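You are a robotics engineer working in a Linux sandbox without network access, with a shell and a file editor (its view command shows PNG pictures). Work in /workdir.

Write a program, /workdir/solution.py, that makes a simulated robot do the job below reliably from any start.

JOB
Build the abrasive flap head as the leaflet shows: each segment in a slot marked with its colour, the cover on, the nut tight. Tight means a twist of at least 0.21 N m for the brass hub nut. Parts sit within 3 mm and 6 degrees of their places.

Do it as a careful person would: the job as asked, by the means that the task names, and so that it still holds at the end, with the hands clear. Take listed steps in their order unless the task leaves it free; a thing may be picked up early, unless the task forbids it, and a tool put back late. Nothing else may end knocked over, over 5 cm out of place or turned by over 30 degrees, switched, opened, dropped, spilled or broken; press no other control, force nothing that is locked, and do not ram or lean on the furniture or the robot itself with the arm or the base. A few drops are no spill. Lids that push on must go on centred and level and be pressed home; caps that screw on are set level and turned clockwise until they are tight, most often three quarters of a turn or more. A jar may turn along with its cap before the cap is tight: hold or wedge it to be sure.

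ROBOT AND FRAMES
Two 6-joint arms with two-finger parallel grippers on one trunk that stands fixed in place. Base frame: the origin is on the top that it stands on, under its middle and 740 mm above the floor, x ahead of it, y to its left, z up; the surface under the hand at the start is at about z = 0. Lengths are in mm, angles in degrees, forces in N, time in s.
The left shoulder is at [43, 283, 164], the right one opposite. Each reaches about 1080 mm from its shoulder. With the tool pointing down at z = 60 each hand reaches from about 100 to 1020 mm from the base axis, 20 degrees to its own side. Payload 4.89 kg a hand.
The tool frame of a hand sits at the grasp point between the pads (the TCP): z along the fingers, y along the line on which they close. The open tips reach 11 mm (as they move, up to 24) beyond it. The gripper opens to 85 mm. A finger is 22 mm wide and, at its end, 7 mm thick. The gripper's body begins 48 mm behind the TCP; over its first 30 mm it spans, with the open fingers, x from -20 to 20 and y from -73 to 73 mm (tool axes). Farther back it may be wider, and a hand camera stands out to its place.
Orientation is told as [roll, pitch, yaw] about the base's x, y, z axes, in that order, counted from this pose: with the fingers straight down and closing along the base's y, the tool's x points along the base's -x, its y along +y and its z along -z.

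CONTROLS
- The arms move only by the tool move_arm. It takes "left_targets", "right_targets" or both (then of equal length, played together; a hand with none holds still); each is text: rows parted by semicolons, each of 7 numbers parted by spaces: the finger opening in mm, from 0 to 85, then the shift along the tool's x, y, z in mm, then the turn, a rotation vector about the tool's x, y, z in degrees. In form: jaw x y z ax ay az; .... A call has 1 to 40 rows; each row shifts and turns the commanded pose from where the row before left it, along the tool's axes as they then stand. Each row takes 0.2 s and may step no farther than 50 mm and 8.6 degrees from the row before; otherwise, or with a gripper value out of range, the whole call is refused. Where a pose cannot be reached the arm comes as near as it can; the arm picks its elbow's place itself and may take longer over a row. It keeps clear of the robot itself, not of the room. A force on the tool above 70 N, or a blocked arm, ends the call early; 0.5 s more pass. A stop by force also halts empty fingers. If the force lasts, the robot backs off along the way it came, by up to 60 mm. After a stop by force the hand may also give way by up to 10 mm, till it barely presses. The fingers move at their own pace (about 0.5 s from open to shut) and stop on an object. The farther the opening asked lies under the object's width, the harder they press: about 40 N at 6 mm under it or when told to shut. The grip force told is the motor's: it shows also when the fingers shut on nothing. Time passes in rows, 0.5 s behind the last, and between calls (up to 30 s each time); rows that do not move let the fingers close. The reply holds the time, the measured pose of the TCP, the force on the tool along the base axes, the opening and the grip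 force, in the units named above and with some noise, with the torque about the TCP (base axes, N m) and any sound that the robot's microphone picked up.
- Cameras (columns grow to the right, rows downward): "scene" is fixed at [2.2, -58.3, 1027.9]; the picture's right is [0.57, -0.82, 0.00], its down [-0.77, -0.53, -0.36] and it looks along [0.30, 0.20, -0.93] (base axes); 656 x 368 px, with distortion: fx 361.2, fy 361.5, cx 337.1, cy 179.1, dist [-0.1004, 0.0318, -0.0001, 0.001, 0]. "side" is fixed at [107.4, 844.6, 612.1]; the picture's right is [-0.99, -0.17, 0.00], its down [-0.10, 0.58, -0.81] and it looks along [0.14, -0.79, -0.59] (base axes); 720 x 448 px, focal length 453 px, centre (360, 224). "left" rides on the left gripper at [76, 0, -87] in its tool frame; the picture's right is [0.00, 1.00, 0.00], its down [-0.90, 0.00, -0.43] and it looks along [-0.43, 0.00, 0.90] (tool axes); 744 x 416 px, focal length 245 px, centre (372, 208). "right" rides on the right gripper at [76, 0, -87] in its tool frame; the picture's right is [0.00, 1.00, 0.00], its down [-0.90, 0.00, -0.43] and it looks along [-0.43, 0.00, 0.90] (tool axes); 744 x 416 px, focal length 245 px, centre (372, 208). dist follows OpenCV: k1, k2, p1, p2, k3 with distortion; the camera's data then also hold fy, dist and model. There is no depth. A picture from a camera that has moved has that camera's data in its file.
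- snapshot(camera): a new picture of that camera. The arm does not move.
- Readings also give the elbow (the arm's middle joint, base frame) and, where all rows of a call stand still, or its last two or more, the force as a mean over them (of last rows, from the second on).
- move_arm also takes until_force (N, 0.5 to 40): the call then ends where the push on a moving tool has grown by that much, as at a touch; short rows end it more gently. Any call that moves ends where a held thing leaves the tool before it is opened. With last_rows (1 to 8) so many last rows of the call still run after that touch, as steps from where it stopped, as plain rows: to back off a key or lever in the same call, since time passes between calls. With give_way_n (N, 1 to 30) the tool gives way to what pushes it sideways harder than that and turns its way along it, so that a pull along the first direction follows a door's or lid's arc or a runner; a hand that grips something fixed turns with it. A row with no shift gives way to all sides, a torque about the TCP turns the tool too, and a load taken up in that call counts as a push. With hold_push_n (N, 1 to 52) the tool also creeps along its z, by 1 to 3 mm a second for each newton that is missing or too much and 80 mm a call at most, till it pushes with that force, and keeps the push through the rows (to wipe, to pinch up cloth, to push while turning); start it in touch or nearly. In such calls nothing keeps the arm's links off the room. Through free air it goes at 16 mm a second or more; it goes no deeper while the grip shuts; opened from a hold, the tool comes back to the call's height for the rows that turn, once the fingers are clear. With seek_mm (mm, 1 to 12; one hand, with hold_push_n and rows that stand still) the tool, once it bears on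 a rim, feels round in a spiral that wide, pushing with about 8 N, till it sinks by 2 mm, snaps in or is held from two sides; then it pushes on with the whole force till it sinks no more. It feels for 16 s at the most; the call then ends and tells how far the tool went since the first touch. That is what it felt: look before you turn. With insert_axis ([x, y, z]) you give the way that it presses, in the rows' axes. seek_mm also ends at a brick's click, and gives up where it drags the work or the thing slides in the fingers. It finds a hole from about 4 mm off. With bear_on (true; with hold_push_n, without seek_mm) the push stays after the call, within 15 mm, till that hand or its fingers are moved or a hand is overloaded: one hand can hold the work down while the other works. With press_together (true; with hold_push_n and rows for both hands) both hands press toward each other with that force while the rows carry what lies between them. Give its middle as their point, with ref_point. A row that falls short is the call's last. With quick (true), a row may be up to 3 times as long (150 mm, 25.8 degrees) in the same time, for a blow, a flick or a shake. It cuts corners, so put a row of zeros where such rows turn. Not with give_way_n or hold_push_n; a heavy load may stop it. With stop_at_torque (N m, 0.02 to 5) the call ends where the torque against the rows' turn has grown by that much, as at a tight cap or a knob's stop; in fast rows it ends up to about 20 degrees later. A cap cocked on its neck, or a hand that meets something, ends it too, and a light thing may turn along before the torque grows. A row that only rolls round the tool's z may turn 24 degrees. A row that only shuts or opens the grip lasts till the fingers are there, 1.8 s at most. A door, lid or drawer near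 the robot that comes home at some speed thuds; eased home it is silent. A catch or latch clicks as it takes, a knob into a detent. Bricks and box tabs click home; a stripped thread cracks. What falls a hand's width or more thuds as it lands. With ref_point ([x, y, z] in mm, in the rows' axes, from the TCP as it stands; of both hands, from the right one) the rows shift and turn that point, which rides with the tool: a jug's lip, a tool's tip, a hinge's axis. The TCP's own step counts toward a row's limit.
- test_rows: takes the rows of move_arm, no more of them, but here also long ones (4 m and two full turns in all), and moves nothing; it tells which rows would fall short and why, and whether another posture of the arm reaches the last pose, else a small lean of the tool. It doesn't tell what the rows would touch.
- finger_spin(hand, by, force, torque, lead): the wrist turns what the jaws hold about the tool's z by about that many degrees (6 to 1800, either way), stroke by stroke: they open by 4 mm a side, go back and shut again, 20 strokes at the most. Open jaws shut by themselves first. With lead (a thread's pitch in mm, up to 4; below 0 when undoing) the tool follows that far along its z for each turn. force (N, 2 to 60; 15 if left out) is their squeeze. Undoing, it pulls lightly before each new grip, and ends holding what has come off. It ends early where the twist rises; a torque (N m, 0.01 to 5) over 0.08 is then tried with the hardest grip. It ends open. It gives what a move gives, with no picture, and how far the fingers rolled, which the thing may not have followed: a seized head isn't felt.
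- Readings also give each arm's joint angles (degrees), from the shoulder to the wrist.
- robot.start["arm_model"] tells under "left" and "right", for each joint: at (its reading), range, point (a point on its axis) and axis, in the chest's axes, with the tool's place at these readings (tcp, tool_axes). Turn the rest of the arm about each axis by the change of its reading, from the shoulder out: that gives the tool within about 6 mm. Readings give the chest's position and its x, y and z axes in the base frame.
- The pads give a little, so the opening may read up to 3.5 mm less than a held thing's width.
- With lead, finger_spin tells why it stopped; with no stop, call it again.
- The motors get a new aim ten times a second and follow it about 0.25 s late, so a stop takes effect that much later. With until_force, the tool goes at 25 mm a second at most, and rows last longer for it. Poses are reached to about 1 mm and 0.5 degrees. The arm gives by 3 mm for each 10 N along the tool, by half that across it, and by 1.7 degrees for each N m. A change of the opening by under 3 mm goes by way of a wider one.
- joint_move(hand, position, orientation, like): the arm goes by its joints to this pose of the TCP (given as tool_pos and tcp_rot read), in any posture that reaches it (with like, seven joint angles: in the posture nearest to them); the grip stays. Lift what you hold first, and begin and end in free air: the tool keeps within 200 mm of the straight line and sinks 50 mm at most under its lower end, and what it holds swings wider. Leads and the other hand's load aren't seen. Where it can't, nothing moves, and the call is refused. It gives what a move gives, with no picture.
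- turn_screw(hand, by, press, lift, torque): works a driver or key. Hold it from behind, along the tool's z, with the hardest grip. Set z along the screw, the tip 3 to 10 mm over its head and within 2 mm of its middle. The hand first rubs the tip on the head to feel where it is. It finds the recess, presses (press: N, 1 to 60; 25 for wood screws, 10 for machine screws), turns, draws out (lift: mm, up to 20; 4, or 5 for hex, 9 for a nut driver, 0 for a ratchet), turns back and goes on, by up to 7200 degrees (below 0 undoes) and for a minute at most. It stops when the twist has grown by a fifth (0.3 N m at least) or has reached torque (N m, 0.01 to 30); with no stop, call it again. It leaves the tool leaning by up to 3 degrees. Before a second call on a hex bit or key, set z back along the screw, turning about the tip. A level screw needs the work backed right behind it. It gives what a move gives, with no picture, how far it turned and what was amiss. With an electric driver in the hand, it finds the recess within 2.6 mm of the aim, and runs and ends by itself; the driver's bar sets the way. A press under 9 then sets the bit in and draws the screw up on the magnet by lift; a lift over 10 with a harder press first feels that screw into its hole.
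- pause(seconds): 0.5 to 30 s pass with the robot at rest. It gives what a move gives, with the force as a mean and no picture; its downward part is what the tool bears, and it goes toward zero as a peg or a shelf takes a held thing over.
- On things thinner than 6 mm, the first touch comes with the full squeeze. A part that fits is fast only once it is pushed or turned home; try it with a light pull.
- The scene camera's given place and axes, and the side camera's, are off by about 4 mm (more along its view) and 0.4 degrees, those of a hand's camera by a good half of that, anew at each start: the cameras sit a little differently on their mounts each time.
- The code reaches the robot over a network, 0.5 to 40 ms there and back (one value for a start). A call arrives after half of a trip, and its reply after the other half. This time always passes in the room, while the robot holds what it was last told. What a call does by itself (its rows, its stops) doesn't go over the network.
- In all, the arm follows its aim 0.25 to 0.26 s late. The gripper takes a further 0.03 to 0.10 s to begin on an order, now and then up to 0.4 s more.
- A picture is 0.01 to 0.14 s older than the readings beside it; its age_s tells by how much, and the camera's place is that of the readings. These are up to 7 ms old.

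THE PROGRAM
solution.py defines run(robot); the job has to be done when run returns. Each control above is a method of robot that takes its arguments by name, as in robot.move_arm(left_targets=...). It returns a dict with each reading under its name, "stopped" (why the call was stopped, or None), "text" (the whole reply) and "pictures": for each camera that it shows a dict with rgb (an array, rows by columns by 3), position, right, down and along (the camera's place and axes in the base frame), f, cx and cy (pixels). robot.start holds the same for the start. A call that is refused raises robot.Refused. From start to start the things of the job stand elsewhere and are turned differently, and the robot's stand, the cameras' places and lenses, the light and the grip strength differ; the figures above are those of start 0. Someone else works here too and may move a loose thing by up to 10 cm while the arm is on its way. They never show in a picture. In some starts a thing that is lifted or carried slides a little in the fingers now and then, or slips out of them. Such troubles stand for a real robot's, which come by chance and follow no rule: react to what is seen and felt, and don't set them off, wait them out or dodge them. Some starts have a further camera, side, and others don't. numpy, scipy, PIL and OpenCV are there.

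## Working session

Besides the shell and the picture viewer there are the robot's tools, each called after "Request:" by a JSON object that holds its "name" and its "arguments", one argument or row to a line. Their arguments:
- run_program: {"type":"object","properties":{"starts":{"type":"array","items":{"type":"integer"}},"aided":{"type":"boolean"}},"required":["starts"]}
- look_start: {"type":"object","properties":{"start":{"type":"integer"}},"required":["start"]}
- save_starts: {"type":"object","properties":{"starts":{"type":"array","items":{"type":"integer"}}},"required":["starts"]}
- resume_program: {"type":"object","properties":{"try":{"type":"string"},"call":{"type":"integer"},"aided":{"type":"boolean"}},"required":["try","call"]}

Start 0 reads:
t: 0.0
left_tool_pos: [550.4, 224.5, 351.8]
left_tcp_rot: [0.0, 0.0, 0.0]
left_ft_force: [0.7, 0.3, -0.3]
left_wrist_torque: [0.02, 0.03, -0.03]
left_grip_width: 85.1
left_gripper_force: 0.1
left_joint angles: [7.0, 2.5, 0.0, 86.7, 89.2, 90.0, 7.0]
left_elbow: [76.2, 410.6, 589.3]
right_tool_pos: [523.6, -201.5, 299.6]
right_tcp_rot: [0.0, 0.0, 0.0]
right_ft_force: [0.7, 0.2, 0.8]
right_wrist_torque: [-0.01, -0.03, 0.02]
right_grip_width: 85.0
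right_gripper_force: 0.1
right_joint angles: [10.1, 0.7, 0.0, 96.2, 96.9, 90.0, 10.1]
right_elbow: [65.3, -413.5, 587.2]
chest position: [-0.0, 0.2, 164.0]
chest axes: [[1.0, 0.0, 0.0], [0.0, 1.0, 0.0], [0.0, 0.0, 1.0]]
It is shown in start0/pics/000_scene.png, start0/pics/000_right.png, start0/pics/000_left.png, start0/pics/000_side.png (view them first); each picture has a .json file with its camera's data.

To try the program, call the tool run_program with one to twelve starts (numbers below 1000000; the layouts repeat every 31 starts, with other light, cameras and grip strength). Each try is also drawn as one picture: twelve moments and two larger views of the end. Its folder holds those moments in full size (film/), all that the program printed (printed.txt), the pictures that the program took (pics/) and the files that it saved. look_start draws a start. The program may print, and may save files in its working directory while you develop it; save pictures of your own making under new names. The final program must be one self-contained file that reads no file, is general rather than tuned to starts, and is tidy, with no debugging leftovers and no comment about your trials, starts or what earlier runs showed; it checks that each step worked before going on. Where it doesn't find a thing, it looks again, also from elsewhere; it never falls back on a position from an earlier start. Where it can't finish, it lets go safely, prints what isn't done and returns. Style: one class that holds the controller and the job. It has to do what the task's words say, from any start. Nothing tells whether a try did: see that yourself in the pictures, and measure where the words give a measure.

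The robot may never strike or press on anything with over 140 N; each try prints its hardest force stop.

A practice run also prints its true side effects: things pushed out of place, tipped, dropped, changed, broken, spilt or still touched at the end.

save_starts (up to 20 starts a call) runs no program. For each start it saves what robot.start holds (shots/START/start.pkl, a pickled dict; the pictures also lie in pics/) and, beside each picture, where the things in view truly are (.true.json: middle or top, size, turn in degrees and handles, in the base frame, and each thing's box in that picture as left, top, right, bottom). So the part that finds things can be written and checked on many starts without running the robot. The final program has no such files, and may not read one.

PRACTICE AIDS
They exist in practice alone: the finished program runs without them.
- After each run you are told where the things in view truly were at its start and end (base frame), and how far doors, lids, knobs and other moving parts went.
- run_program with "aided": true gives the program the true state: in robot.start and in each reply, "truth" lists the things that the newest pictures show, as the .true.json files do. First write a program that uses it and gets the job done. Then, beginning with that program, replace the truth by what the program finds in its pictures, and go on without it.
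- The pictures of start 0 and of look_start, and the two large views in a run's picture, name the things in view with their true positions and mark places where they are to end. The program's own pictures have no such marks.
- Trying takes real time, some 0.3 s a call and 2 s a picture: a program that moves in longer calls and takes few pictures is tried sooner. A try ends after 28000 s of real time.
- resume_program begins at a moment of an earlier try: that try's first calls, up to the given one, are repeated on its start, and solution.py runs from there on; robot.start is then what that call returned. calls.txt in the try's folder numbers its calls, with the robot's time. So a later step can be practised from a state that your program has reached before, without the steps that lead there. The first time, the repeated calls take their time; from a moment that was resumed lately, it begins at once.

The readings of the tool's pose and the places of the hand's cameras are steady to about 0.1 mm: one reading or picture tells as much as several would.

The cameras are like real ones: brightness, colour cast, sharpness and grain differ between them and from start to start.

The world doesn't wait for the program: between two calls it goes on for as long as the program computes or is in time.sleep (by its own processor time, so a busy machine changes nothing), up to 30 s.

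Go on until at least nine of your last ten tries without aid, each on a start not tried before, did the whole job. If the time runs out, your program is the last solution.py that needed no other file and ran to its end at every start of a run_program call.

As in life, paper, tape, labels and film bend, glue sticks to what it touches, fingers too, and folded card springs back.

```bash
cd /workdir; ls -laR . | head -60; for f in start0/pics/*.json; do echo $f; cat $f; echo; done; nproc; free -g
```

```text
.:
total 16
drwxr-xr-x  4 agent agent 4096 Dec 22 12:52 .
drwxr-xr-x 22 root  root  4096 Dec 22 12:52 ..
drwxr-xr-x  2 agent agent 4096 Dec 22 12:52 pics
drwxr-xr-x  3 agent agent 4096 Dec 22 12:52 start0

./pics:
total 8
drwxr-xr-x 2 agent agent 4096 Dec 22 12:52 .
drwxr-xr-x 4 agent agent 4096 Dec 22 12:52 ..

./start0:
total 12
drwxr-xr-x 3 agent agent 4096 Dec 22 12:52 .
drwxr-xr-x 4 agent agent 4096 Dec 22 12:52 ..
drwxr-xr-x 2 agent agent 4096 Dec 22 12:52 pics

./start0/pics:
total 1512
drwxr-xr-x 2 agent agent   4096 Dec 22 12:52 .
drwxr-xr-x 3 agent agent   4096 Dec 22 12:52 ..
-rw-r--r-- 1 agent agent    193 Jan  1  1970 000_left.json
-rw-r--r-- 1 agent agent 374582 Jan  1  1970 000_left.png
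-rw-r--r-- 1 agent agent    193 Jan  1  1970 000_right.json
-rw-r--r-- 1 agent agent 374347 Jan  1  1970 000_right.png
-rw-r--r-- 1 agent agent    271 Jan  1  1970 000_scene.json
-rw-r--r-- 1 agent agent 338182 Jan  1  1970 000_scene.png
-rw-r--r-- 1 agent agent    192 Jan  1  1970 000_side.json
-rw-r--r-- 1 agent agent 426360 Jan  1  1970 000_side.png
start0/pics/000_left.json
{"position": [476.2, 224.6, 439.6], "right": [-0.0016, 1.0, -0.0006], "down": [0.9026, 0.0016, 0.4304], "along": [0.4304, 0.0002, -0.9026], "f": 244.7, "cx": 372.0, "cy": 208.0, "age_s": 0.022}
start0/pics/000_right.json
{"position": [447.4, -202.5, 387.2], "right": [-0.0014, 1.0, 0.0001], "down": [0.9027, 0.0011, 0.4302], "along": [0.4302, 0.0007, -0.9027], "f": 244.7, "cx": 372.0, "cy": 208.0, "age_s": 0.029}
start0/pics/000_scene.json
{"position": [2.2, -58.3, 1027.9], "right": [0.5689, -0.8224, 0.0], "down": [-0.7674, -0.5309, -0.3596], "along": [0.2957, 0.2046, -0.9331], "f": 361.2, "cx": 337.1, "cy": 179.1, "fy": 361.5, "dist": [-0.1004, 0.0318, -0.0001, 0.001, 0], "model": "radial", "age_s": 0.03}
start0/pics/000_side.json
{"position": [107.4, 844.6, 612.1], "right": [-0.9855, -0.17, 0.0], "down": [-0.1005, 0.583, -0.8062], "along": [0.137, -0.7945, -0.5916], "f": 452.6, "cx": 360.0, "cy": 224.0, "age_s": 0.031}
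2
               total        used        free      shared  buff/cache   available
Mem:               3           0           3           0           0           3
Swap:              0           0           0
```

View /workdir/start0/pics/000_scene.png

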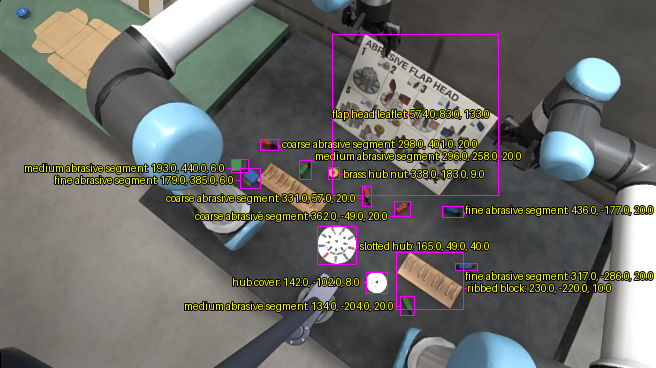

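View /workdir/start0/pics/000_right.png

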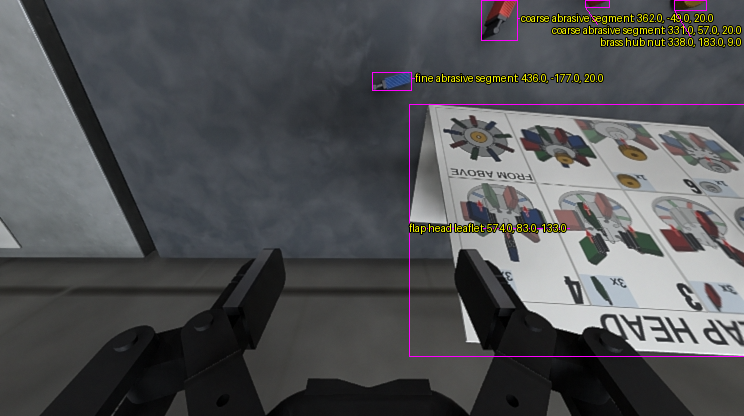

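View /workdir/start0/pics/000_left.png

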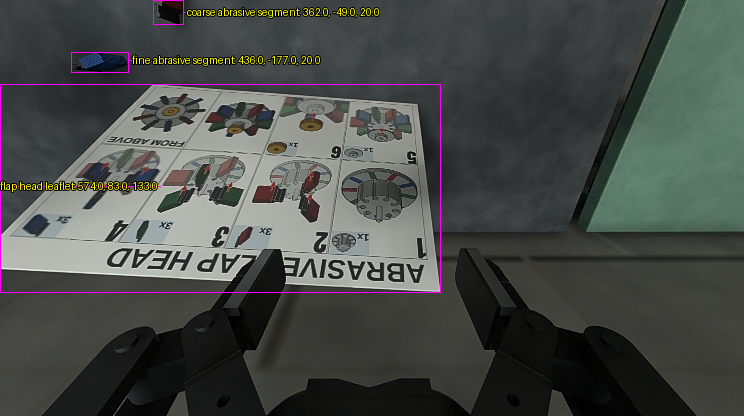

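View /workdir/start0/pics/000_side.png

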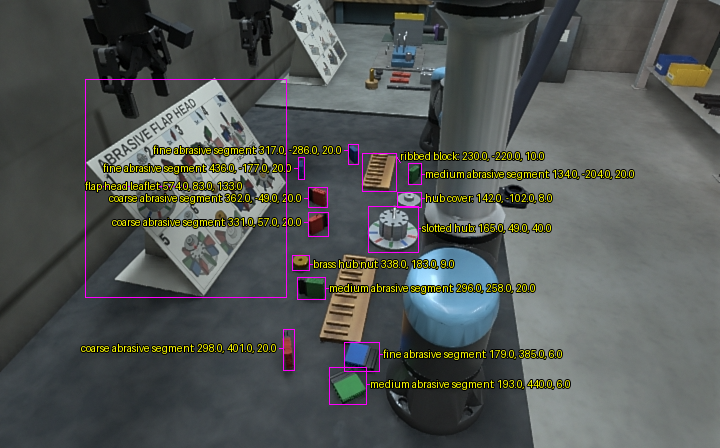

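Request:
{"name": "save_starts", "arguments": {
  "starts": [0,1,2,3,4,5,6,7,8,9,10,11,12,13,14,15,16,17,18,19]
}}

```text
shots/0: start.pkl, pics/000_scene.true.json, pics/000_right.true.json, pics/000_left.true.json, pics/000_side.true.json
shots/1: start.pkl, pics/000_scene.true.json, pics/000_right.true.json, pics/000_left.true.json, pics/000_side.true.json
shots/2: start.pkl, pics/000_scene.true.json, pics/000_right.true.json, pics/000_left.true.json, pics/000_side.true.json
shots/3: start.pkl, pics/000_scene.true.json, pics/000_right.true.json, pics/000_left.true.json, pics/000_side.true.json
shots/4: start.pkl, pics/000_scene.true.json, pics/000_right.true.json, pics/000_left.true.json, pics/000_side.true.json
shots/5: start.pkl, pics/000_scene.true.json, pics/000_right.true.json, pics/000_left.true.json, pics/000_side.true.json
shots/6: start.pkl, pics/000_scene.true.json, pics/000_right.true.json, pics/000_left.true.json, pics/000_side.true.json
shots/7: start.pkl, pics/000_scene.true.json, pics/000_right.true.json, pics/000_left.true.json, pics/000_side.true.json
shots/8: start.pkl, pics/000_scene.true.json, pics/000_right.true.json, pics/000_left.true.json, pics/000_side.true.json
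shots/9: start.pkl, pics/000_scene.true.json, pics/000_right.true.json, pics/000_left.true.json, pics/000_side.true.json
shots/10: start.pkl, pics/000_scene.true.json, pics/000_right.true.json, pics/000_left.true.json, pics/000_side.true.json
start 11: the simulator could not run this start; take another
shots/12: start.pkl, pics/000_scene.true.json, pics/000_right.true.json, pics/000_left.true.json, pics/000_side.true.json
shots/13: start.pkl, pics/000_scene.true.json, pics/000_right.true.json, pics/000_left.true.json, pics/000_side.true.json
shots/14: start.pkl, pics/000_scene.true.json, pics/000_right.true.json, pics/000_left.true.json, pics/000_side.true.json
shots/15: start.pkl, pics/000_scene.true.json, pics/000_right.true.json, pics/000_left.true.json, pics/000_side.true.json
shots/16: start.pkl, pics/000_scene.true.json, pics/000_right.true.json, pics/000_left.true.json, pics/000_side.true.json
shots/17: start.pkl, pics/000_scene.true.json, pics/000_right.true.json, pics/000_left.true.json, pics/000_side.true.json
shots/18: start.pkl, pics/000_scene.true.json, pics/000_right.true.json, pics/000_left.true.json, pics/000_side.true.json
shots/19: start.pkl, pics/000_scene.true.json, pics/000_right.true.json, pics/000_left.true.json, pics/000_side.true.json
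```

```bash
cd /workdir; ls -R shots/0 shots/1; cat shots/0/pics/000_scene.true.json; echo; cat shots/0/pics/000_side.true.json; python3 -c "
import pickle
d=pickle.load(open('shots/0/start.pkl','rb'))
for k,v in d.items():
    if k=='pictures':
        for c,p in v.items(): print(c,{a:(b if a!='rgb' else b.shape) for a,b in p.items()})
    else: print(k,repr(v))
"; python3 --version; pip list 2>/dev/null
```

```text
shots/0:
pics
start.pkl

shots/0/pics:
000_left.json
000_left.png
000_left.true.json
000_right.json
000_right.png
000_right.true.json
000_scene.json
000_scene.png
000_scene.true.json
000_side.json
000_side.png
000_side.true.json

shots/1:
pics
start.pkl

shots/1/pics:
000_left.json
000_left.png
000_left.true.json
000_right.json
000_right.png
000_right.true.json
000_scene.json
000_scene.png
000_scene.true.json
000_side.json
000_side.png
000_side.true.json
{"time_s": 0.0, "things": [{"name": "slotted hub", "centre": [165.0, 49.0, 40.0], "size": [110.0, 110.0, 80.0], "yaw": 140.0, "tilt": 0, "foot_top_z": [0.0, 80.0], "box": [317, 226, 356, 264]}, {"name": "coarse abrasive segment", "centre": [298.0, 401.0, 20.0], "size": [50.0, 12.0, 39.0], "yaw": 112.0, "tilt": 0, "foot_top_z": [0.0, 39.0], "box": [260, 139, 278, 150]}, {"name": "medium abrasive segment", "centre": [296.0, 258.0, 20.0], "size": [50.0, 12.0, 39.0], "yaw": -180.0, "tilt": 0, "foot_top_z": [0.0, 39.0], "box": [299, 160, 311, 179]}, {"name": "fine abrasive segment", "centre": [179.0, 385.0, 6.0], "size": [50.0, 12.0, 39.0], "yaw": -6.0, "tilt": 90, "foot_top_z": [0.0, 12.0], "box": [240, 168, 260, 188]}, {"name": "coarse abrasive segment", "centre": [362.0, -49.0, 20.0], "size": [50.0, 12.0, 39.0], "yaw": 160.0, "tilt": 0, "foot_top_z": [0.0, 39.0], "box": [394, 201, 410, 216]}, {"name": "medium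 abrasive segment", "centre": [193.0, 440.0, 6.0], "size": [50.0, 12.0, 39.0], "yaw": 128.0, "tilt": 90, "foot_top_z": [0.0, 12.0], "box": [231, 159, 248, 172]}, {"name": "fine abrasive segment", "centre": [436.0, -177.0, 20.0], "size": [50.0, 12.0, 39.0], "yaw": 105.0, "tilt": 0, "foot_top_z": [0.0, 39.0], "box": [442, 206, 463, 217]}, {"name": "coarse abrasive segment", "centre": [331.0, 57.0, 20.0], "size": [50.0, 12.0, 39.0], "yaw": 52.0, "tilt": 0, "foot_top_z": [0.0, 39.0], "box": [362, 186, 371, 206]}, {"name": "medium abrasive segment", "centre": [134.0, -204.0, 20.0], "size": [50.0, 12.0, 39.0], "yaw": 62.0, "tilt": 0, "foot_top_z": [0.0, 39.0], "box": [400, 296, 414, 315]}, {"name": "fine abrasive segment", "centre": [317.0, -286.0, 20.0], "size": [50.0, 12.0, 39.0], "yaw": 126.0, "tilt": 0, "foot_top_z": [0.0, 39.0], "box": [455, 263, 477, 270]}, {"name": "hub cover", "centre": [142.0, -102.0, 8.0], "size": [58.0, 58.0, 16.0], "yaw": -157.0, "tilt": 0, "foot_top_z": [0.0, 16.0], "box": [366, 272, 387, 293]}, {"name": "brass hub nut", "centre": [338.0, 183.0, 9.0], "size": [32.0, 32.0, 18.0], "yaw": 89.0, "tilt": 0, "foot_top_z": [0.0, 18.0], "box": [328, 167, 339, 179]}, {"name": "flap head leaflet", "centre": [574.0, 83.0, 133.0], "size": [420.0, 193.0, 265.0], "yaw": -94.0, "tilt": 0, "foot_top_z": [0.0, 265.0], "box": [332, 34, 498, 195]}, {"name": "ribbed block", "centre": [230.0, -220.0, 10.0], "size": [172.0, 70.0, 20.0], "yaw": -90.0, "tilt": 0, "foot_top_z": [0.0, 20.0], "box": [396, 252, 463, 309]}]}
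{"time_s": 0.0, "things": [{"name": "slotted hub", "centre": [165.0, 49.0, 40.0], "size": [110.0, 110.0, 80.0], "yaw": 140.0, "tilt": 0, "foot_top_z": [0.0, 80.0], "box": [368, 206, 418, 252]}, {"name": "coarse abrasive segment", "centre": [298.0, 401.0, 20.0], "size": [50.0, 12.0, 39.0], "yaw": 112.0, "tilt": 0, "foot_top_z": [0.0, 39.0], "box": [283, 329, 294, 370]}, {"name": "medium abrasive segment", "centre": [296.0, 258.0, 20.0], "size": [50.0, 12.0, 39.0], "yaw": -180.0, "tilt": 0, "foot_top_z": [0.0, 39.0], "box": [297, 277, 325, 299]}, {"name": "fine abrasive segment", "centre": [179.0, 385.0, 6.0], "size": [50.0, 12.0, 39.0], "yaw": -6.0, "tilt": 90, "foot_top_z": [0.0, 12.0], "box": [344, 342, 379, 371]}, {"name": "coarse abrasive segment", "centre": [362.0, -49.0, 20.0], "size": [50.0, 12.0, 39.0], "yaw": 160.0, "tilt": 0, "foot_top_z": [0.0, 39.0], "box": [308, 187, 327, 207]}, {"name": "medium abrasive segment", "centre": [193.0, 440.0, 6.0], "size": [50.0, 12.0, 39.0], "yaw": 128.0, "tilt": 90, "foot_top_z": [0.0, 12.0], "box": [329, 367, 366, 404]}, {"name": "fine abrasive segment", "centre": [436.0, -177.0, 20.0], "size": [50.0, 12.0, 39.0], "yaw": 105.0, "tilt": 0, "foot_top_z": [0.0, 39.0], "box": [298, 157, 304, 179]}, {"name": "coarse abrasive segment", "centre": [331.0, 57.0, 20.0], "size": [50.0, 12.0, 39.0], "yaw": 52.0, "tilt": 0, "foot_top_z": [0.0, 39.0], "box": [308, 212, 328, 236]}, {"name": "medium abrasive segment", "centre": [134.0, -204.0, 20.0], "size": [50.0, 12.0, 39.0], "yaw": 62.0, "tilt": 0, "foot_top_z": [0.0, 39.0], "box": [408, 163, 421, 184]}, {"name": "fine abrasive segment", "centre": [317.0, -286.0, 20.0], "size": [50.0, 12.0, 39.0], "yaw": 126.0, "tilt": 0, "foot_top_z": [0.0, 39.0], "box": [348, 144, 358, 164]}, {"name": "hub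 cover", "centre": [142.0, -102.0, 8.0], "size": [58.0, 58.0, 16.0], "yaw": -157.0, "tilt": 0, "foot_top_z": [0.0, 16.0], "box": [397, 192, 421, 207]}, {"name": "brass hub nut", "centre": [338.0, 183.0, 9.0], "size": [32.0, 32.0, 18.0], "yaw": 89.0, "tilt": 0, "foot_top_z": [0.0, 18.0], "box": [292, 255, 309, 270]}, {"name": "flap head leaflet", "centre": [574.0, 83.0, 133.0], "size": [420.0, 193.0, 265.0], "yaw": -94.0, "tilt": 0, "foot_top_z": [0.0, 265.0], "box": [85, 79, 286, 297]}, {"name": "ribbed block", "centre": [230.0, -220.0, 10.0], "size": [172.0, 70.0, 20.0], "yaw": -90.0, "tilt": 0, "foot_top_z": [0.0, 20.0], "box": [362, 153, 396, 191]}]}stopped None
text 't: 0.0\nleft_tool_pos: [550.4, 224.5, 351.8]\nleft_tcp_rot: [0.0, 0.0, 0.0]\nleft_ft_force: [0.7, 0.3, -0.3]\nleft_wrist_torque: [0.02, 0.03, -0.03]\nleft_grip_width: 85.1\nleft_gripper_force: 0.1\nleft_joint angles: [7.0, 2.5, 0.0, 86.7, 89.2, 90.0, 7.0]\nleft_elbow: [76.2, 410.6, 589.3]\nright_tool_pos: [523.6, -201.5, 299.6]\nright_tcp_rot: [0.0, 0.0, 0.0]\nright_ft_force: [0.7, 0.2, 0.8]\nright_wrist_torque: [-0.01, -0.03, 0.02]\nright_grip_width: 85.0\nright_gripper_force: 0.1\nright_joint angles: [10.1, 0.7, 0.0, 96.2, 96.9, 90.0, 10.1]\nright_elbow: [65.3, -413.5, 587.2]\nchest position: [-0.0, 0.2, 164.0]\nchest axes: [[1.0, 0.0, 0.0], [0.0, 1.0, 0.0], [0.0, 0.0, 1.0]]'
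t 0.0
left_tool_pos [550.4, 224.5, 351.8]
left_tcp_rot [0.0, 0.0, 0.0]
left_ft_force [0.7, 0.3, -0.3]
left_wrist_torque [0.02, 0.03, -0.03]
left_grip_width 85.1
left_gripper_force 0.1
left_joint angles [7.0, 2.5, 0.0, 86.7, 89.2, 90.0, 7.0]
left_elbow [76.2, 410.6, 589.3]
right_tool_pos [523.6, -201.5, 299.6]
right_tcp_rot [0.0, 0.0, 0.0]
right_ft_force [0.7, 0.2, 0.8]
right_wrist_torque [-0.01, -0.03, 0.02]
right_grip_width 85.0
right_gripper_force 0.1
right_joint angles [10.1, 0.7, 0.0, 96.2, 96.9, 90.0, 10.1]
right_elbow [65.3, -413.5, 587.2]
chest position [-0.0, 0.2, 164.0]
chest axes [[1.0, 0.0, 0.0], [0.0, 1.0, 0.0], [0.0, 0.0, 1.0]]
scene {'position': array([   2.2,  -58.3, 1027.9]), 'right': array([ 0.5689, -0.8224,  0.    ]), 'down': array([-0.7674, -0.5309, -0.3596]), 'along': array([ 0.2957,  0.2046, -0.9331]), 'f': 361.2, 'cx': 337.1, 'cy': 179.1, 'fy': 361.5, 'dist': array([-1.004e-01,  3.180e-02, -1.000e-04,  1.000e-03,  0.000e+00]), 'model': 'radial', 'age_s': 0.03, 'rgb': (368, 656, 3)}
right {'position': array([ 447.4, -202.5,  387.2]), 'right': array([-1.4e-03,  1.0e+00,  1.0e-04]), 'down': array([0.9027, 0.0011, 0.4302]), 'along': array([ 4.302e-01,  7.000e-04, -9.027e-01]), 'f': 244.7, 'cx': 372.0, 'cy': 208.0, 'age_s': 0.029, 'rgb': (416, 744, 3)}
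left {'position': array([476.2, 224.6, 439.6]), 'right': array([-1.6e-03,  1.0e+00, -6.0e-04]), 'down': array([0.9026, 0.0016, 0.4304]), 'along': array([ 4.304e-01,  2.000e-04, -9.026e-01]), 'f': 244.7, 'cx': 372.0, 'cy': 208.0, 'age_s': 0.022, 'rgb': (416, 744, 3)}
side {'position': array([107.4, 844.6, 612.1]), 'right': array([-0.9855, -0.17  ,  0.    ]), 'down': array([-0.1005,  0.583 , -0.8062]), 'along': array([ 0.137 , -0.7945, -0.5916]), 'f': 452.6, 'cx': 360.0, 'cy': 224.0, 'age_s': 0.031, 'rgb': (448, 720, 3)}
arm_model {'left': {'at': [7.03, 2.5, 0.0, 86.72, 89.23, 89.98, 7.05], 'range': [[-170.0, 170.0], [-95.0, 112.0], [0.0, 0.0], [2.0, 164.0], [-66.0, 273.0], [-170.0, 170.0], [-175.0, 175.0]], 'point': [[60.0, 420.0, 0.0], [43.1, 283.0, 0.0], [43.1, 283.0, 0.0], [77.5, 410.8, 424.6], [466.6, 362.8, 430.0], [451.0, 236.8, 430.0], [550.3, 224.5, 330.0]], 'axis': [[0.0, 0.0, -1.0], [0.1224, 0.9925, 0.0], [0.0, 0.0, 0.0], [0.1224, 0.9925, 0.0], [-0.1224, -0.9925, 0.0], [0.9925, -0.1224, 0.0003], [-0.0003, 0.0004, 1.0]], 'slides': [False, False, False, False, False, False, False], 'tcp': [550.3, 224.4, 188.0], 'tool_axes': [[-1.0, -0.0003, -0.0003], [-0.0003, 1.0, -0.0004], [0.0003, -0.0004, -1.0]]}, 'right': {'at': [10.06, 0.74, 0.0, 96.21, 96.94, 90.0, 10.06], 'range': [[-170.0, 170.0], [-95.0, 112.0], [0.0, 0.0], [2.0, 164.0], [-66.0, 273.0], [-170.0, 170.0], [-175.0, 175.0]], 'point': [[60.0, -420.0, 0.0], [35.9, -284.1, 0.0], [35.9, -284.1, 0.0], [64.1, -412.2, 425.0], [447.3, -344.2, 377.6], [425.1, -219.1, 377.6], [523.6, -201.7, 277.6]], 'axis': [[0.0, 0.0, 1.0], [-0.1747, 0.9846, 0.0], [0.0, 0.0, 0.0], [-0.1747, 0.9846, 0.0], [0.1747, -0.9846, 0.0], [-0.9846, -0.1747, 0.0], [0.0, 0.0, -1.0]], 'slides': [False, False, False, False, False, False, False], 'tcp':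 [523.6, -201.6, 135.6], 'tool_axes': [[-1.0, -0.0001, 0.0], [-0.0001, 1.0, 0.0], [0.0, 0.0, -1.0]]}}
Python 3.13.15
```

```bash
cd /workdir; cat > summ.py <<'E'
import json,glob,pickle,sys,os
for s in sorted(int(x) for x in os.listdir('shots')):
    if len(sys.argv)>1 and str(s) not in sys.argv[1:]: continue
    th={}
    for f in glob.glob(f'shots/{s}/pics/*.true.json'):
        cam=f.split('_')[-1].split('.')[0]
        for t in json.load(open(f))['things']:
            th.setdefault((t['name'],tuple(t['centre'])),[t,[]])[1].append(cam)
    d=pickle.load(open(f'shots/{s}/start.pkl','rb'))
    print('==',s,d['left_tool_pos'],d['right_tool_pos'],d['chest position'],d['pictures']['scene']['position'],list(d['pictures']))
    for k,(t,c) in sorted(th.items()):
        print('   ',t['name'][:14].ljust(14),[int(x) for x in t['centre']],[int(x) for x in t['size']],t['yaw'],t['tilt'],'S' if 'scene' in c else '-', [k for k in t if k not in('name','centre','size','yaw','tilt','foot_top_z','box')] or '')
E
python3 summ.py 0 1 2 3 4 5 6 7 8; python3 -c "
import cv2,scipy,numpy;print(cv2.__version__,scipy.__version__,numpy.__version__)
import importlib
for m in ['matplotlib','mujoco','sklearn','torch','numba','skimage']:
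    try: importlib.import_module(m);print(m,'ok')
    except Exception as e: print(m,'no')
"; which gcc g++
```

```text
== 0 [550.4, 224.5, 351.8] [523.6, -201.5, 299.6] [-0.0, 0.2, 164.0] [   2.2  -58.3 1027.9] ['scene', 'right', 'left', 'side']
    brass hub nut  [338, 183, 9] [32, 32, 18] 89.0 0 S 
    coarse abrasiv [298, 401, 20] [50, 12, 39] 112.0 0 S 
    coarse abrasiv [331, 57, 20] [50, 12, 39] 52.0 0 S 
    coarse abrasiv [362, -49, 20] [50, 12, 39] 160.0 0 S 
    fine abrasive  [179, 385, 6] [50, 12, 39] -6.0 90 S 
    fine abrasive  [317, -286, 20] [50, 12, 39] 126.0 0 S 
    fine abrasive  [436, -177, 20] [50, 12, 39] 105.0 0 S 
    flap head leaf [574, 83, 133] [420, 193, 265] -94.0 0 S 
    hub cover      [142, -102, 8] [58, 58, 16] -157.0 0 S 
    medium abrasiv [134, -204, 20] [50, 12, 39] 62.0 0 S 
    medium abrasiv [193, 440, 6] [50, 12, 39] 128.0 90 S 
    medium abrasiv [296, 258, 20] [50, 12, 39] -180.0 0 S 
    ribbed block   [230, -220, 10] [172, 70, 20] -90.0 0 S 
    slotted hub    [165, 49, 40] [110, 110, 80] 140.0 0 S 
== 1 [538.1, 159.3, 304.1] [512.4, -228.5, 327.7] [0.0, -0.1, 164.0] [  55.8 -100.2 1115.7] ['scene', 'right', 'left', 'side']
    brass hub nut  [205, 459, 9] [32, 32, 18] -65.0 0 S 
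    coarse abrasiv [156, 328, 6] [50, 12, 39] 43.0 90 S 
    coarse abrasiv [341, 109, 20] [50, 12, 39] -148.0 0 S 
    coarse abrasiv [343, -244, 20] [50, 12, 39] -16.0 0 S 
    fine abrasive  [186, 105, 20] [50, 12, 39] -34.0 0 S 
    fine abrasive  [269, -339, 20] [50, 12, 39] 180.0 0 S 
    fine abrasive  [314, 286, 20] [50, 12, 39] 12.0 0 S 
    flap head leaf [547, 108, 133] [420, 193, 265] -70.0 0 S 
    hub cover      [437, -187, 8] [58, 58, 16] 162.0 0 S 
    medium abrasiv [131, -78, 20] [50, 12, 39] 39.0 0 S 
    medium abrasiv [133, 157, 20] [50, 12, 39] 33.0 0 S 
    medium abrasiv [140, -303, 20] [50, 12, 39] 51.0 0 S 
    ribbed block   [230, 260, 10] [216, 70, 20] -90.0 0 S 
    ribbed block   [237, -246, 10] [172, 70, 20] -87.0 0 S 
    slotted hub    [297, -46, 40] [110, 110, 80] -96.0 0 S 
== 2 [386.2, -42.9, 304.2] [530.4, -486.3, 337.0] [0.2, 0.0, 164.0] [  39.4  199.5 1093.5] ['scene', 'right', 'left', 'side']
    brass hub nut  [316, 201, 9] [32, 32, 18] 82.0 0 S 
    coarse abrasiv [61, 87, 6] [50, 12, 39] 52.0 90 S 
    coarse abrasiv [140, -259, 20] [50, 12, 39] 44.0 0 S 
    coarse abrasiv [372, 126, 20] [50, 12, 39] 110.0 0 S 
    fine abrasive  [214, -462, 6] [50, 12, 39] 130.0 90 S 
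    fine abrasive  [249, 333, 20] [50, 12, 39] -49.0 0 S 
    fine abrasive  [357, 31, 20] [50, 12, 39] -179.0 0 S 
    flap head leaf [576, -156, 133] [420, 193, 265] -93.0 0 S 
    hub cover      [410, -133, 8] [58, 58, 16] -28.0 0 S 
    medium abrasiv [146, -89, 20] [50, 12, 39] -174.0 0 S 
    medium abrasiv [212, -181, 20] [50, 12, 39] -174.0 0 S 
    medium abrasiv [326, 269, 20] [50, 12, 39] -24.0 0 S 
    ribbed block   [158, 162, 10] [216, 70, 20] -106.0 0 S 
    slotted hub    [366, -321, 40] [110, 110, 80] 53.0 0 S 
== 3 [549.6, 112.5, 330.5] [456.7, -454.8, 320.8] [0.1, 0.1, 164.0] [ -27.2 -114.  1122.5] ['scene', 'right', 'left', 'side']
    brass hub nut  [277, 155, 9] [32, 32, 18] 139.0 0 S 
    coarse abrasiv [208, 398, 20] [50, 12, 39] -4.0 0 S 
    coarse abrasiv [299, 421, 20] [50, 12, 39] 153.0 0 S 
    coarse abrasiv [437, -103, 20] [50, 12, 39] -105.0 0 S 
    fine abrasive  [133, -267, 20] [50, 12, 39] 17.0 0 S 
    fine abrasive  [167, 83, 12] [50, 12, 39] 140.0 102 S 
    fine abrasive  [343, -291, 20] [50, 12, 39] 117.0 0 S 
    flap head leaf [577, -25, 133] [420, 193, 265] -94.0 0 S 
    hub cover      [51, -91, 8] [58, 58, 16] 84.0 0 S 
    medium abrasiv [150, -54, 20] [50, 12, 39] -137.0 0 S 
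    medium abrasiv [363, 168, 20] [50, 12, 39] 68.0 0 S 
    medium abrasiv [412, 192, 20] [50, 12, 39] 45.0 0 S 
    slotted hub    [383, 4, 40] [110, 110, 80] 92.0 0 S 
== 4 [465.5, -92.5, 267.4] [444.3, -529.9, 281.6] [-0.0, -0.0, 164.0] [  42.8  -70.1 1089.4] ['scene', 'right', 'left', 'side']
    brass hub nut  [332, -2, 9] [32, 32, 18] 40.0 0 S 
    coarse abrasiv [142, 188, 20] [50, 12, 39] -71.0 0 S 
    coarse abrasiv [303, 68, 20] [50, 12, 39] 22.0 0 S 
    coarse abrasiv [394, -87, 20] [50, 12, 39] -23.0 0 S 
    fine abrasive  [160, 73, 20] [50, 12, 39] -25.0 0 S 
    fine abrasive  [266, -240, 20] [50, 12, 39] -77.0 0 S 
    fine abrasive  [316, -383, 20] [50, 12, 39] 169.0 0 S 
    flap head leaf [601, -75, 133] [420, 193, 265] -87.0 0 S 
    hub cover      [379, -241, 8] [58, 58, 16] -154.0 0 S 
    medium abrasiv [133, -206, 20] [50, 12, 39] 23.0 0 S 
    medium abrasiv [251, -161, 20] [50, 12, 39] -134.0 0 S 
    medium abrasiv [367, 215, 20] [50, 12, 39] 132.0 0 S 
    ribbed block   [214, -334, 10] [172, 70, 20] -92.0 0 S 
    ribbed block   [230, 160, 10] [216, 70, 20] -90.0 0 S 
    slotted hub    [129, -91, 40] [110, 110, 80] -64.0 0 S 
== 5 [537.7, 161.0, 341.5] [674.5, -353.5, 297.5] [0.1, 0.0, 164.0] [ 184.1   33.6 1146.4] ['scene', 'right', 'left', 'side']
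    brass hub nut  [342, 262, 9] [32, 32, 18] -131.0 0 S 
    coarse abrasiv [251, 153, 20] [50, 12, 39] -18.0 0 S 
    coarse abrasiv [298, -85, 20] [50, 12, 39] -50.0 0 S 
    coarse abrasiv [316, 404, 20] [50, 12, 39] 154.0 0 S 
    fine abrasive  [328, -299, 20] [50, 12, 39] -155.0 0 S 
    fine abrasive  [402, -46, 20] [50, 12, 39] 139.0 0 S 
    fine abrasive  [432, 213, 20] [50, 12, 39] -115.0 0 S 
    flap head leaf [569, -119, 133] [420, 193, 265] -93.0 0 S 
    hub cover      [402, -209, 8] [58, 58, 16] 168.0 0 S 
    medium abrasiv [130, -120, 20] [50, 12, 39] 11.0 0 S 
    medium abrasiv [166, -281, 20] [50, 12, 39] -32.0 0 S 
    medium abrasiv [167, 33, 20] [50, 12, 39] 84.0 0 S 
    slotted hub    [257, 48, 40] [110, 110, 80] -99.0 0 S 
== 6 [559.0, 47.6, 264.6] [487.6, -474.9, 298.6] [-0.1, -0.0, 164.0] [-115.4  -21.6 1048.6] ['scene', 'right', 'left', 'side']
    brass hub nut  [447, 214, 9] [32, 32, 18] 100.0 0 S 
    coarse abrasiv [159, 278, 20] [50, 12, 39] -131.0 0 S 
    coarse abrasiv [265, 26, 20] [50, 12, 39] 167.0 0 S 
    coarse abrasiv [414, -193, 20] [50, 12, 39] 22.0 0 S 
    fine abrasive  [176, -203, 20] [50, 12, 39] 1.0 0 S 
    fine abrasive  [279, 311, 20] [50, 12, 39] 103.0 0 S 
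    fine abrasive  [316, -312, 6] [50, 12, 39] -100.0 90 S 
    flap head leaf [573, -169, 133] [420, 193, 265] -95.0 0 S 
    hub cover      [402, -28, 8] [58, 58, 16] -46.0 0 S 
    medium abrasiv [158, -53, 20] [50, 12, 39] 154.0 0 S 
    medium abrasiv [324, 51, 20] [50, 12, 39] 52.0 0 S 
    medium abrasiv [387, 155, 20] [50, 12, 39] -150.0 0 S 
    ribbed block   [230, 160, 10] [216, 70, 20] -90.0 0 S 
    ribbed block   [244, -334, 10] [172, 70, 20] -78.0 0 S 
    slotted hub    [299, -153, 40] [110, 110, 80] -88.0 0 S 
== 7 [543.2, 243.6, 320.7] [623.4, -265.3, 307.4] [0.2, -0.1, 164.0] [ 24.2 105.1 993.3] ['scene', 'right', 'left', 'side']
    brass hub nut  [364, 280, 9] [32, 32, 18] -73.0 0 S 
    coarse abrasiv [103, 174, 20] [50, 12, 39] 119.0 0 S 
    coarse abrasiv [168, -368, 32] [50, 12, 39] 75.0 0 S 
    coarse abrasiv [251, 101, 20] [50, 12, 39] 0.0 0 S 
    fine abrasive  [316, 153, 20] [50, 12, 39] -157.0 0 S 
    fine abrasive  [321, 14, 20] [50, 12, 39] 0.0 0 S 
    fine abrasive  [371, -107, 20] [50, 12, 39] 72.0 0 S 
    flap head leaf [532, -11, 133] [420, 193, 265] -97.0 0 S 
    hub cover      [64, -131, 8] [58, 58, 16] 65.0 0 S 
    medium abrasiv [165, 58, 20] [50, 12, 39] 159.0 0 S 
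    medium abrasiv [220, -189, 20] [50, 12, 39] -69.0 0 S 
    medium abrasiv [250, 290, 20] [50, 12, 39] 133.0 0 S 
    slotted hub    [218, -42, 40] [110, 110, 80] -89.0 0 S 
== 8 [511.8, 229.9, 256.0] [523.2, -202.8, 340.5] [-0.3, -0.1, 163.9] [  46.6   -7.6 1003.1] ['scene', 'right', 'left', 'side']
    brass hub nut  [139, -64, 9] [32, 32, 18] -170.0 0 S 
    coarse abrasiv [132, 110, 20] [50, 12, 39] 71.0 0 S 
    coarse abrasiv [299, -217, 20] [50, 12, 39] -130.0 0 S 
    coarse abrasiv [326, 241, 20] [50, 12, 39] -12.0 0 S 
    fine abrasive  [191, 288, 32] [50, 12, 39] 170.0 0 S 
    fine abrasive  [327, 122, 20] [50, 12, 39] -114.0 0 S 
    fine abrasive  [355, -288, 20] [50, 12, 39] 39.0 0 S 
    flap head leaf [586, -52, 133] [420, 193, 265] -80.0 0 S 
    hub cover      [397, -41, 8] [58, 58, 16] -20.0 0 S 
    medium abrasiv [167, -307, 20] [50, 12, 39] 90.0 0 S 
    medium abrasiv [301, 316, 20] [50, 12, 39] -138.0 0 S 
    medium abrasiv [307, -89, 20] [50, 12, 39] 82.0 0 S 
    ribbed block   [185, 265, 10] [216, 70, 20] -90.0 0 S 
    ribbed block   [230, -220, 10] [172, 70, 20] -90.0 0 S 
    slotted hub    [263, 17, 40] [110, 110, 80] 3.0 0 S 
4.12.0 1.16.1 2.3.5
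matplotlib no
mujoco ok
sklearn no
torch no
numba no
skimage nowhich: no gcc in (/usr/local/sbin:/usr/local/bin:/usr/sbin:/usr/bin:/sbin:/bin)
which: no g++ in (/usr/local/sbin:/usr/local/bin:/usr/sbin:/usr/bin:/sbin:/bin)
```

```bash
cd /workdir; mkdir -p v; python3 -c "
import cv2,numpy as np
ims=[cv2.imread(f'shots/{s}/pics/000_scene.png') for s in [1,2,3,4,5,6]]
print([i.shape for i in ims])
ims=[cv2.resize(i,(656,368)) for i in ims]
cv2.imwrite('v/a.png',np.vstack([np.hstack(ims[i:i+2]) for i in (0,2,4)]))
"
```

```text
[(368, 656, 3), (368, 656, 3), (368, 656, 3), (368, 656, 3), (368, 656, 3), (368, 656, 3)]
```

View /workdir/v/a.png

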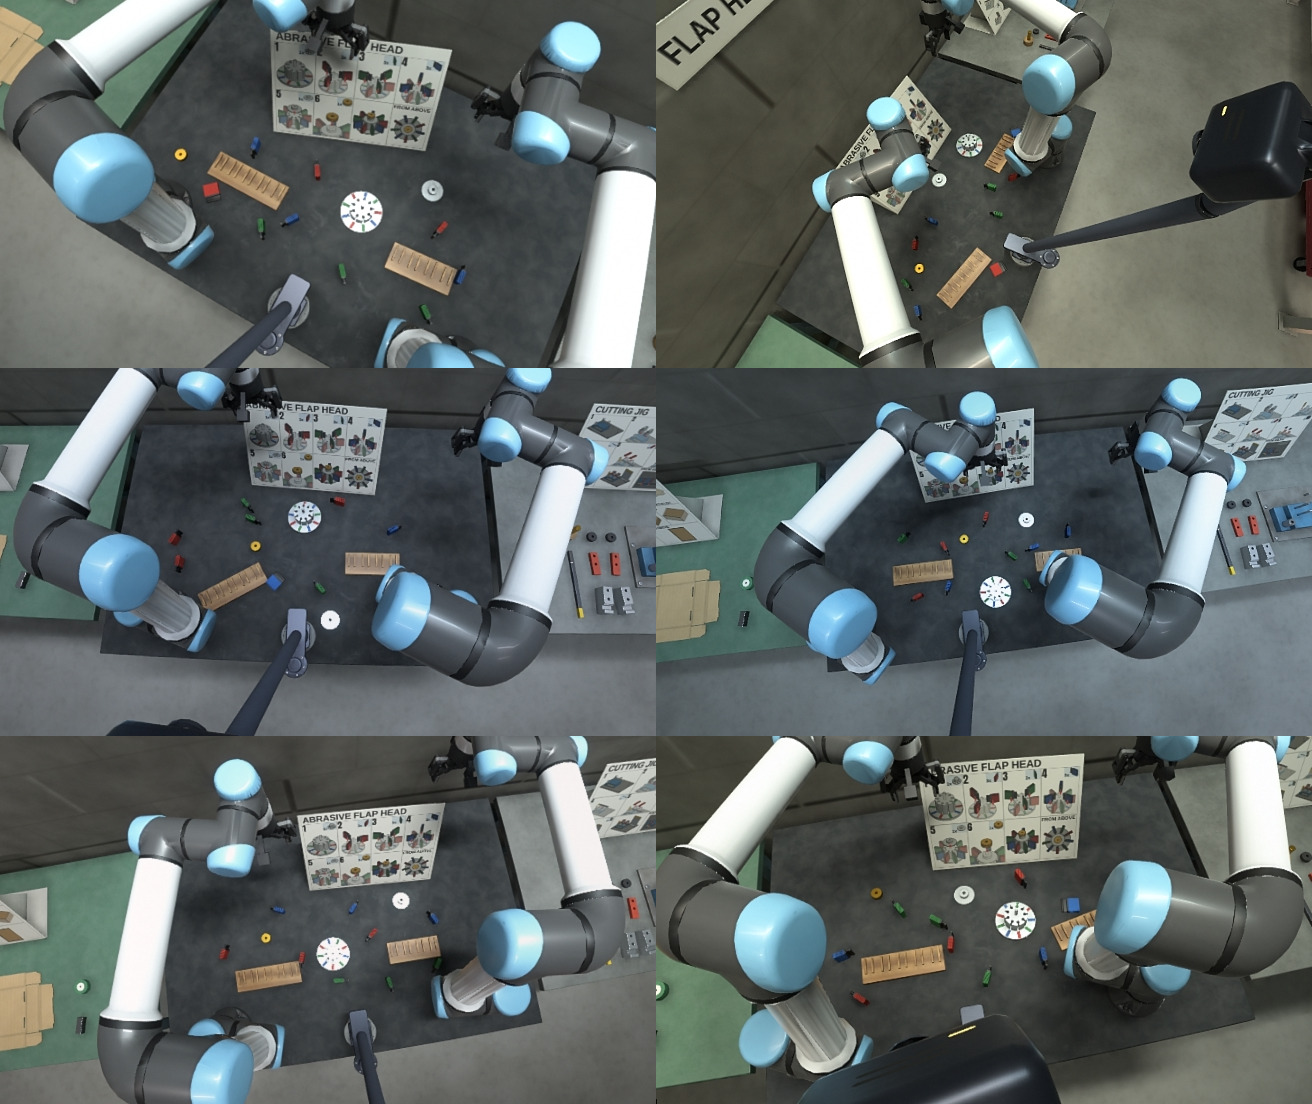

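Request:
{"name": "save_starts", "arguments": {
  "starts": [20,21,22,23,24,25,26,27,28,29,30,42,31,32,33,34]
}}

```text
shots/20: start.pkl, pics/000_scene.true.json, pics/000_right.true.json, pics/000_left.true.json, pics/000_side.true.json
shots/21: start.pkl, pics/000_scene.true.json, pics/000_right.true.json, pics/000_left.true.json, pics/000_side.true.json
shots/22: start.pkl, pics/000_scene.true.json, pics/000_right.true.json, pics/000_left.true.json, pics/000_side.true.json
shots/23: start.pkl, pics/000_scene.true.json, pics/000_right.true.json, pics/000_left.true.json, pics/000_side.true.json
shots/24: start.pkl, pics/000_scene.true.json, pics/000_right.true.json, pics/000_left.true.json, pics/000_side.true.json
shots/25: start.pkl, pics/000_scene.true.json, pics/000_right.true.json, pics/000_left.true.json, pics/000_side.true.json
shots/26: start.pkl, pics/000_scene.true.json, pics/000_right.true.json, pics/000_left.true.json, pics/000_side.true.json
shots/27: start.pkl, pics/000_scene.true.json, pics/000_right.true.json, pics/000_left.true.json, pics/000_side.true.json
shots/28: start.pkl, pics/000_scene.true.json, pics/000_right.true.json, pics/000_left.true.json, pics/000_side.true.json
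shots/29: start.pkl, pics/000_scene.true.json, pics/000_right.true.json, pics/000_left.true.json, pics/000_side.true.json
shots/30: start.pkl, pics/000_scene.true.json, pics/000_right.true.json, pics/000_left.true.json, pics/000_side.true.json
shots/42: start.pkl, pics/000_scene.true.json, pics/000_right.true.json, pics/000_left.true.json, pics/000_side.true.json
shots/31: start.pkl, pics/000_scene.true.json, pics/000_right.true.json, pics/000_left.true.json, pics/000_side.true.json
shots/32: start.pkl, pics/000_scene.true.json, pics/000_right.true.json, pics/000_left.true.json, pics/000_side.true.json
shots/33: start.pkl, pics/000_scene.true.json, pics/000_right.true.json, pics/000_left.true.json, pics/000_side.true.json
shots/34: start.pkl, pics/000_scene.true.json, pics/000_right.true.json, pics/000_left.true.json, pics/000_side.true.json
```

```bash
cd /workdir; cat > summ2.py <<'E'
import json,glob,pickle,sys,os
for s in sorted(int(x) for x in os.listdir('shots')):
    th={}
    for f in glob.glob(f'shots/{s}/pics/*.true.json'):
        cam=f.split('_')[-1].split('.')[0]
        for t in json.load(open(f))['things']:
            th.setdefault((t['name'],tuple(t['centre'])),[t,[]])[1].append(cam)
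    d=pickle.load(open(f'shots/{s}/start.pkl','rb'))
    o=f"{s}: side={'side' in d['pictures']} "
    n=0;hid=0
    for k,(t,c) in sorted(th.items()):
        c3=[int(x) for x in t['centre']]
        if 'segment' in t['name']:
            n+=1; hid+='scene' not in c
            if t['tilt'] or c3[2]!=20: o+=f"\n      seg{c3} y{t['yaw']} t{t['tilt']}"
        elif 'block' not in t['name']: o+=f" {t['name'].split()[-1]}{c3}"+(f"t{t['tilt']}" if t['tilt'] else '')+('' if 'scene' in c else 'HID')
    print(o,'n',n,'hid',hid)
E
python3 summ2.py
```

```text
0: side=True  nut[338, 183, 9]
      seg[179, 385, 6] y-6.0 t90 leaflet[574, 83, 133] cover[142, -102, 8]
      seg[193, 440, 6] y128.0 t90 hub[165, 49, 40] n 9 hid 0
1: side=True  nut[205, 459, 9]
      seg[156, 328, 6] y43.0 t90 leaflet[547, 108, 133] cover[437, -187, 8] hub[297, -46, 40] n 9 hid 0
2: side=True  nut[316, 201, 9]
      seg[61, 87, 6] y52.0 t90
      seg[214, -462, 6] y130.0 t90 leaflet[576, -156, 133] cover[410, -133, 8] hub[366, -321, 40] n 9 hid 0
3: side=True  nut[277, 155, 9]
      seg[167, 83, 12] y140.0 t102 leaflet[577, -25, 133] cover[51, -91, 8] hub[383, 4, 40] n 9 hid 0
4: side=True  nut[332, -2, 9] leaflet[601, -75, 133] cover[379, -241, 8] hub[129, -91, 40] n 9 hid 0
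5: side=True  nut[342, 262, 9] leaflet[569, -119, 133] cover[402, -209, 8] hub[257, 48, 40] n 9 hid 0
6: side=True  nut[447, 214, 9]
      seg[316, -312, 6] y-100.0 t90 leaflet[573, -169, 133] cover[402, -28, 8] hub[299, -153, 40] n 9 hid 0
7: side=True  nut[364, 280, 9]
      seg[168, -368, 32] y75.0 t0 leaflet[532, -11, 133] cover[64, -131, 8] hub[218, -42, 40] n 9 hid 0
8: side=True  nut[139, -64, 9]
      seg[191, 288, 32] y170.0 t0 leaflet[586, -52, 133] cover[397, -41, 8] hub[263, 17, 40] n 9 hid 0
9: side=True  nut[124, 99, 9] leaflet[560, -3, 133] cover[140, -62, 8] hub[355, -199, 40] n 9 hid 0
10: side=True  nut[404, -225, 9] leaflet[587, -200, 133] cover[390, -387, 8] hub[240, -42, 40] n 9 hid 0
12: side=True  nut[206, -57, 9] leaflet[581, -198, 133] cover[398, -280, 8]
      seg[181, -421, 11] y-81.0 t90 hub[361, -45, 40] n 9 hid 0
13: side=True  nut[139, -58, 9] peg[350, -980, 39]
      seg[213, -357, 28] y-3.0 t23 leaflet[584, -197, 133] cover[357, -290, 8] hub[360, -140, 40] n 9 hid 0
14: side=True  nut[322, 111, 9]
      seg[170, -244, 25] y13.0 t16 leaflet[559, 106, 133] cover[354, -335, 8] hub[319, -28, 40] n 9 hid 0
15: side=True  nut[329, 68, 9] leaflet[580, -78, 133] cover[380, -336, 8]
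      seg[88, 100, 6] y-87.0 t90 hub[363, -173, 40] n 9 hid 0
16: side=True  nut[249, -101, 9] leaflet[548, -32, 133] cover[301, -300, 8] hub[330, 67, 40] n 9 hid 0
17: side=True  nut[268, -221, 9]
      seg[191, 263, 6] y-33.0 t90
      seg[274, -303, 27] y23.0 t21 leaflet[577, -32, 133] cover[349, -364, 8] hub[260, -90, 40] n 9 hid 0
18: side=True  nut[98, 225, 9] leaflet[560, 93, 133] cover[322, -221, 8] hub[100, 118, 40] n 9 hid 0
19: side=True  nut[343, 4, 9] leaflet[573, -83, 133] cover[352, -215, 8] hub[240, -74, 40] n 9 hid 0
20: side=True  nut[413, 154, 9] leaflet[579, -41, 133] cover[399, -208, 8] hub[135, -1, 40] n 9 hid 0
21: side=True  nut[374, 417, 9]
      seg[158, 529, 6] y47.0 t90 leaflet[606, 136, 133] cover[291, -115, 8] hub[167, 76, 40] n 9 hid 0
22: side=True  nut[226, 152, 9] leaflet[537, -10, 133] cover[-48, -113, 8]
      seg[195, 481, 6] y17.0 t90 hub[322, 14, 40] n 9 hid 0
23: side=True  nut[351, 91, 9] peg[350, -880, 39]
      seg[106, 221, 6] y94.0 t90
      seg[258, -235, 32] y-8.0 t0 leaflet[607, 8, 133] cover[136, -159, 8] hub[369, -104, 40] n 9 hid 0
24: side=True  nut[307, 306, 9] leaflet[590, 84, 133] cover[403, -134, 8] hub[230, 64, 40] n 9 hid 0
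25: side=True  nut[372, 59, 9] leaflet[537, -202, 133] cover[315, -261, 8] hub[234, -36, 40] n 9 hid 0
26: side=True  nut[129, 305, 9]
      seg[220, 159, 11] y61.0 t97 leaflet[592, -104, 133] cover[406, 27, 8] hub[163, -89, 40] n 9 hid 0
27: side=True  nut[179, 1, 9] leaflet[539, 58, 133] cover[295, 102, 8] hub[303, -107, 40] n 9 hid 0
28: side=True  nut[409, 117, 9]
      seg[262, 99, 10] y69.0 t96
      seg[304, 344, 6] y124.0 t90 leaflet[593, -118, 133] cover[317, -213, 8] hub[369, -72, 40] n 9 hid 0
29: side=True  nut[330, 236, 9] leaflet[579, -59, 133] cover[97, -248, 8] hub[262, 61, 40] n 9 hid 0
30: side=True  nut[321, 230, 9] leaflet[604, 64, 133] cover[396, -93, 8] hub[252, -21, 40] n 9 hid 0
31: side=True  nut[338, 183, 9]
      seg[179, 385, 6] y-6.0 t90 leaflet[574, 83, 133] cover[142, -102, 8]
      seg[193, 440, 6] y128.0 t90 hub[165, 49, 40] n 9 hid 0
32: side=True  nut[205, 459, 9]
      seg[156, 328, 6] y43.0 t90 leaflet[547, 108, 133] cover[437, -187, 8] hub[297, -46, 40] n 9 hid 0
33: side=True  nut[316, 201, 9]
      seg[61, 87, 6] y52.0 t90
      seg[214, -462, 6] y130.0 t90 leaflet[576, -156, 133] cover[410, -133, 8] hub[366, -321, 40] n 9 hid 0
34: side=True  nut[277, 155, 9]
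      seg[167, 83, 12] y140.0 t102 leaflet[577, -25, 133] cover[51, -91, 8] hub[383, 4, 40] n 9 hid 0
42: side=True  nut[19, 215, 9]
      seg[117, 68, 32] y146.0 t0 leaflet[520, 20, 133] cover[330, -284, 8] hub[306, 213, 40] n 9 hid 0
```

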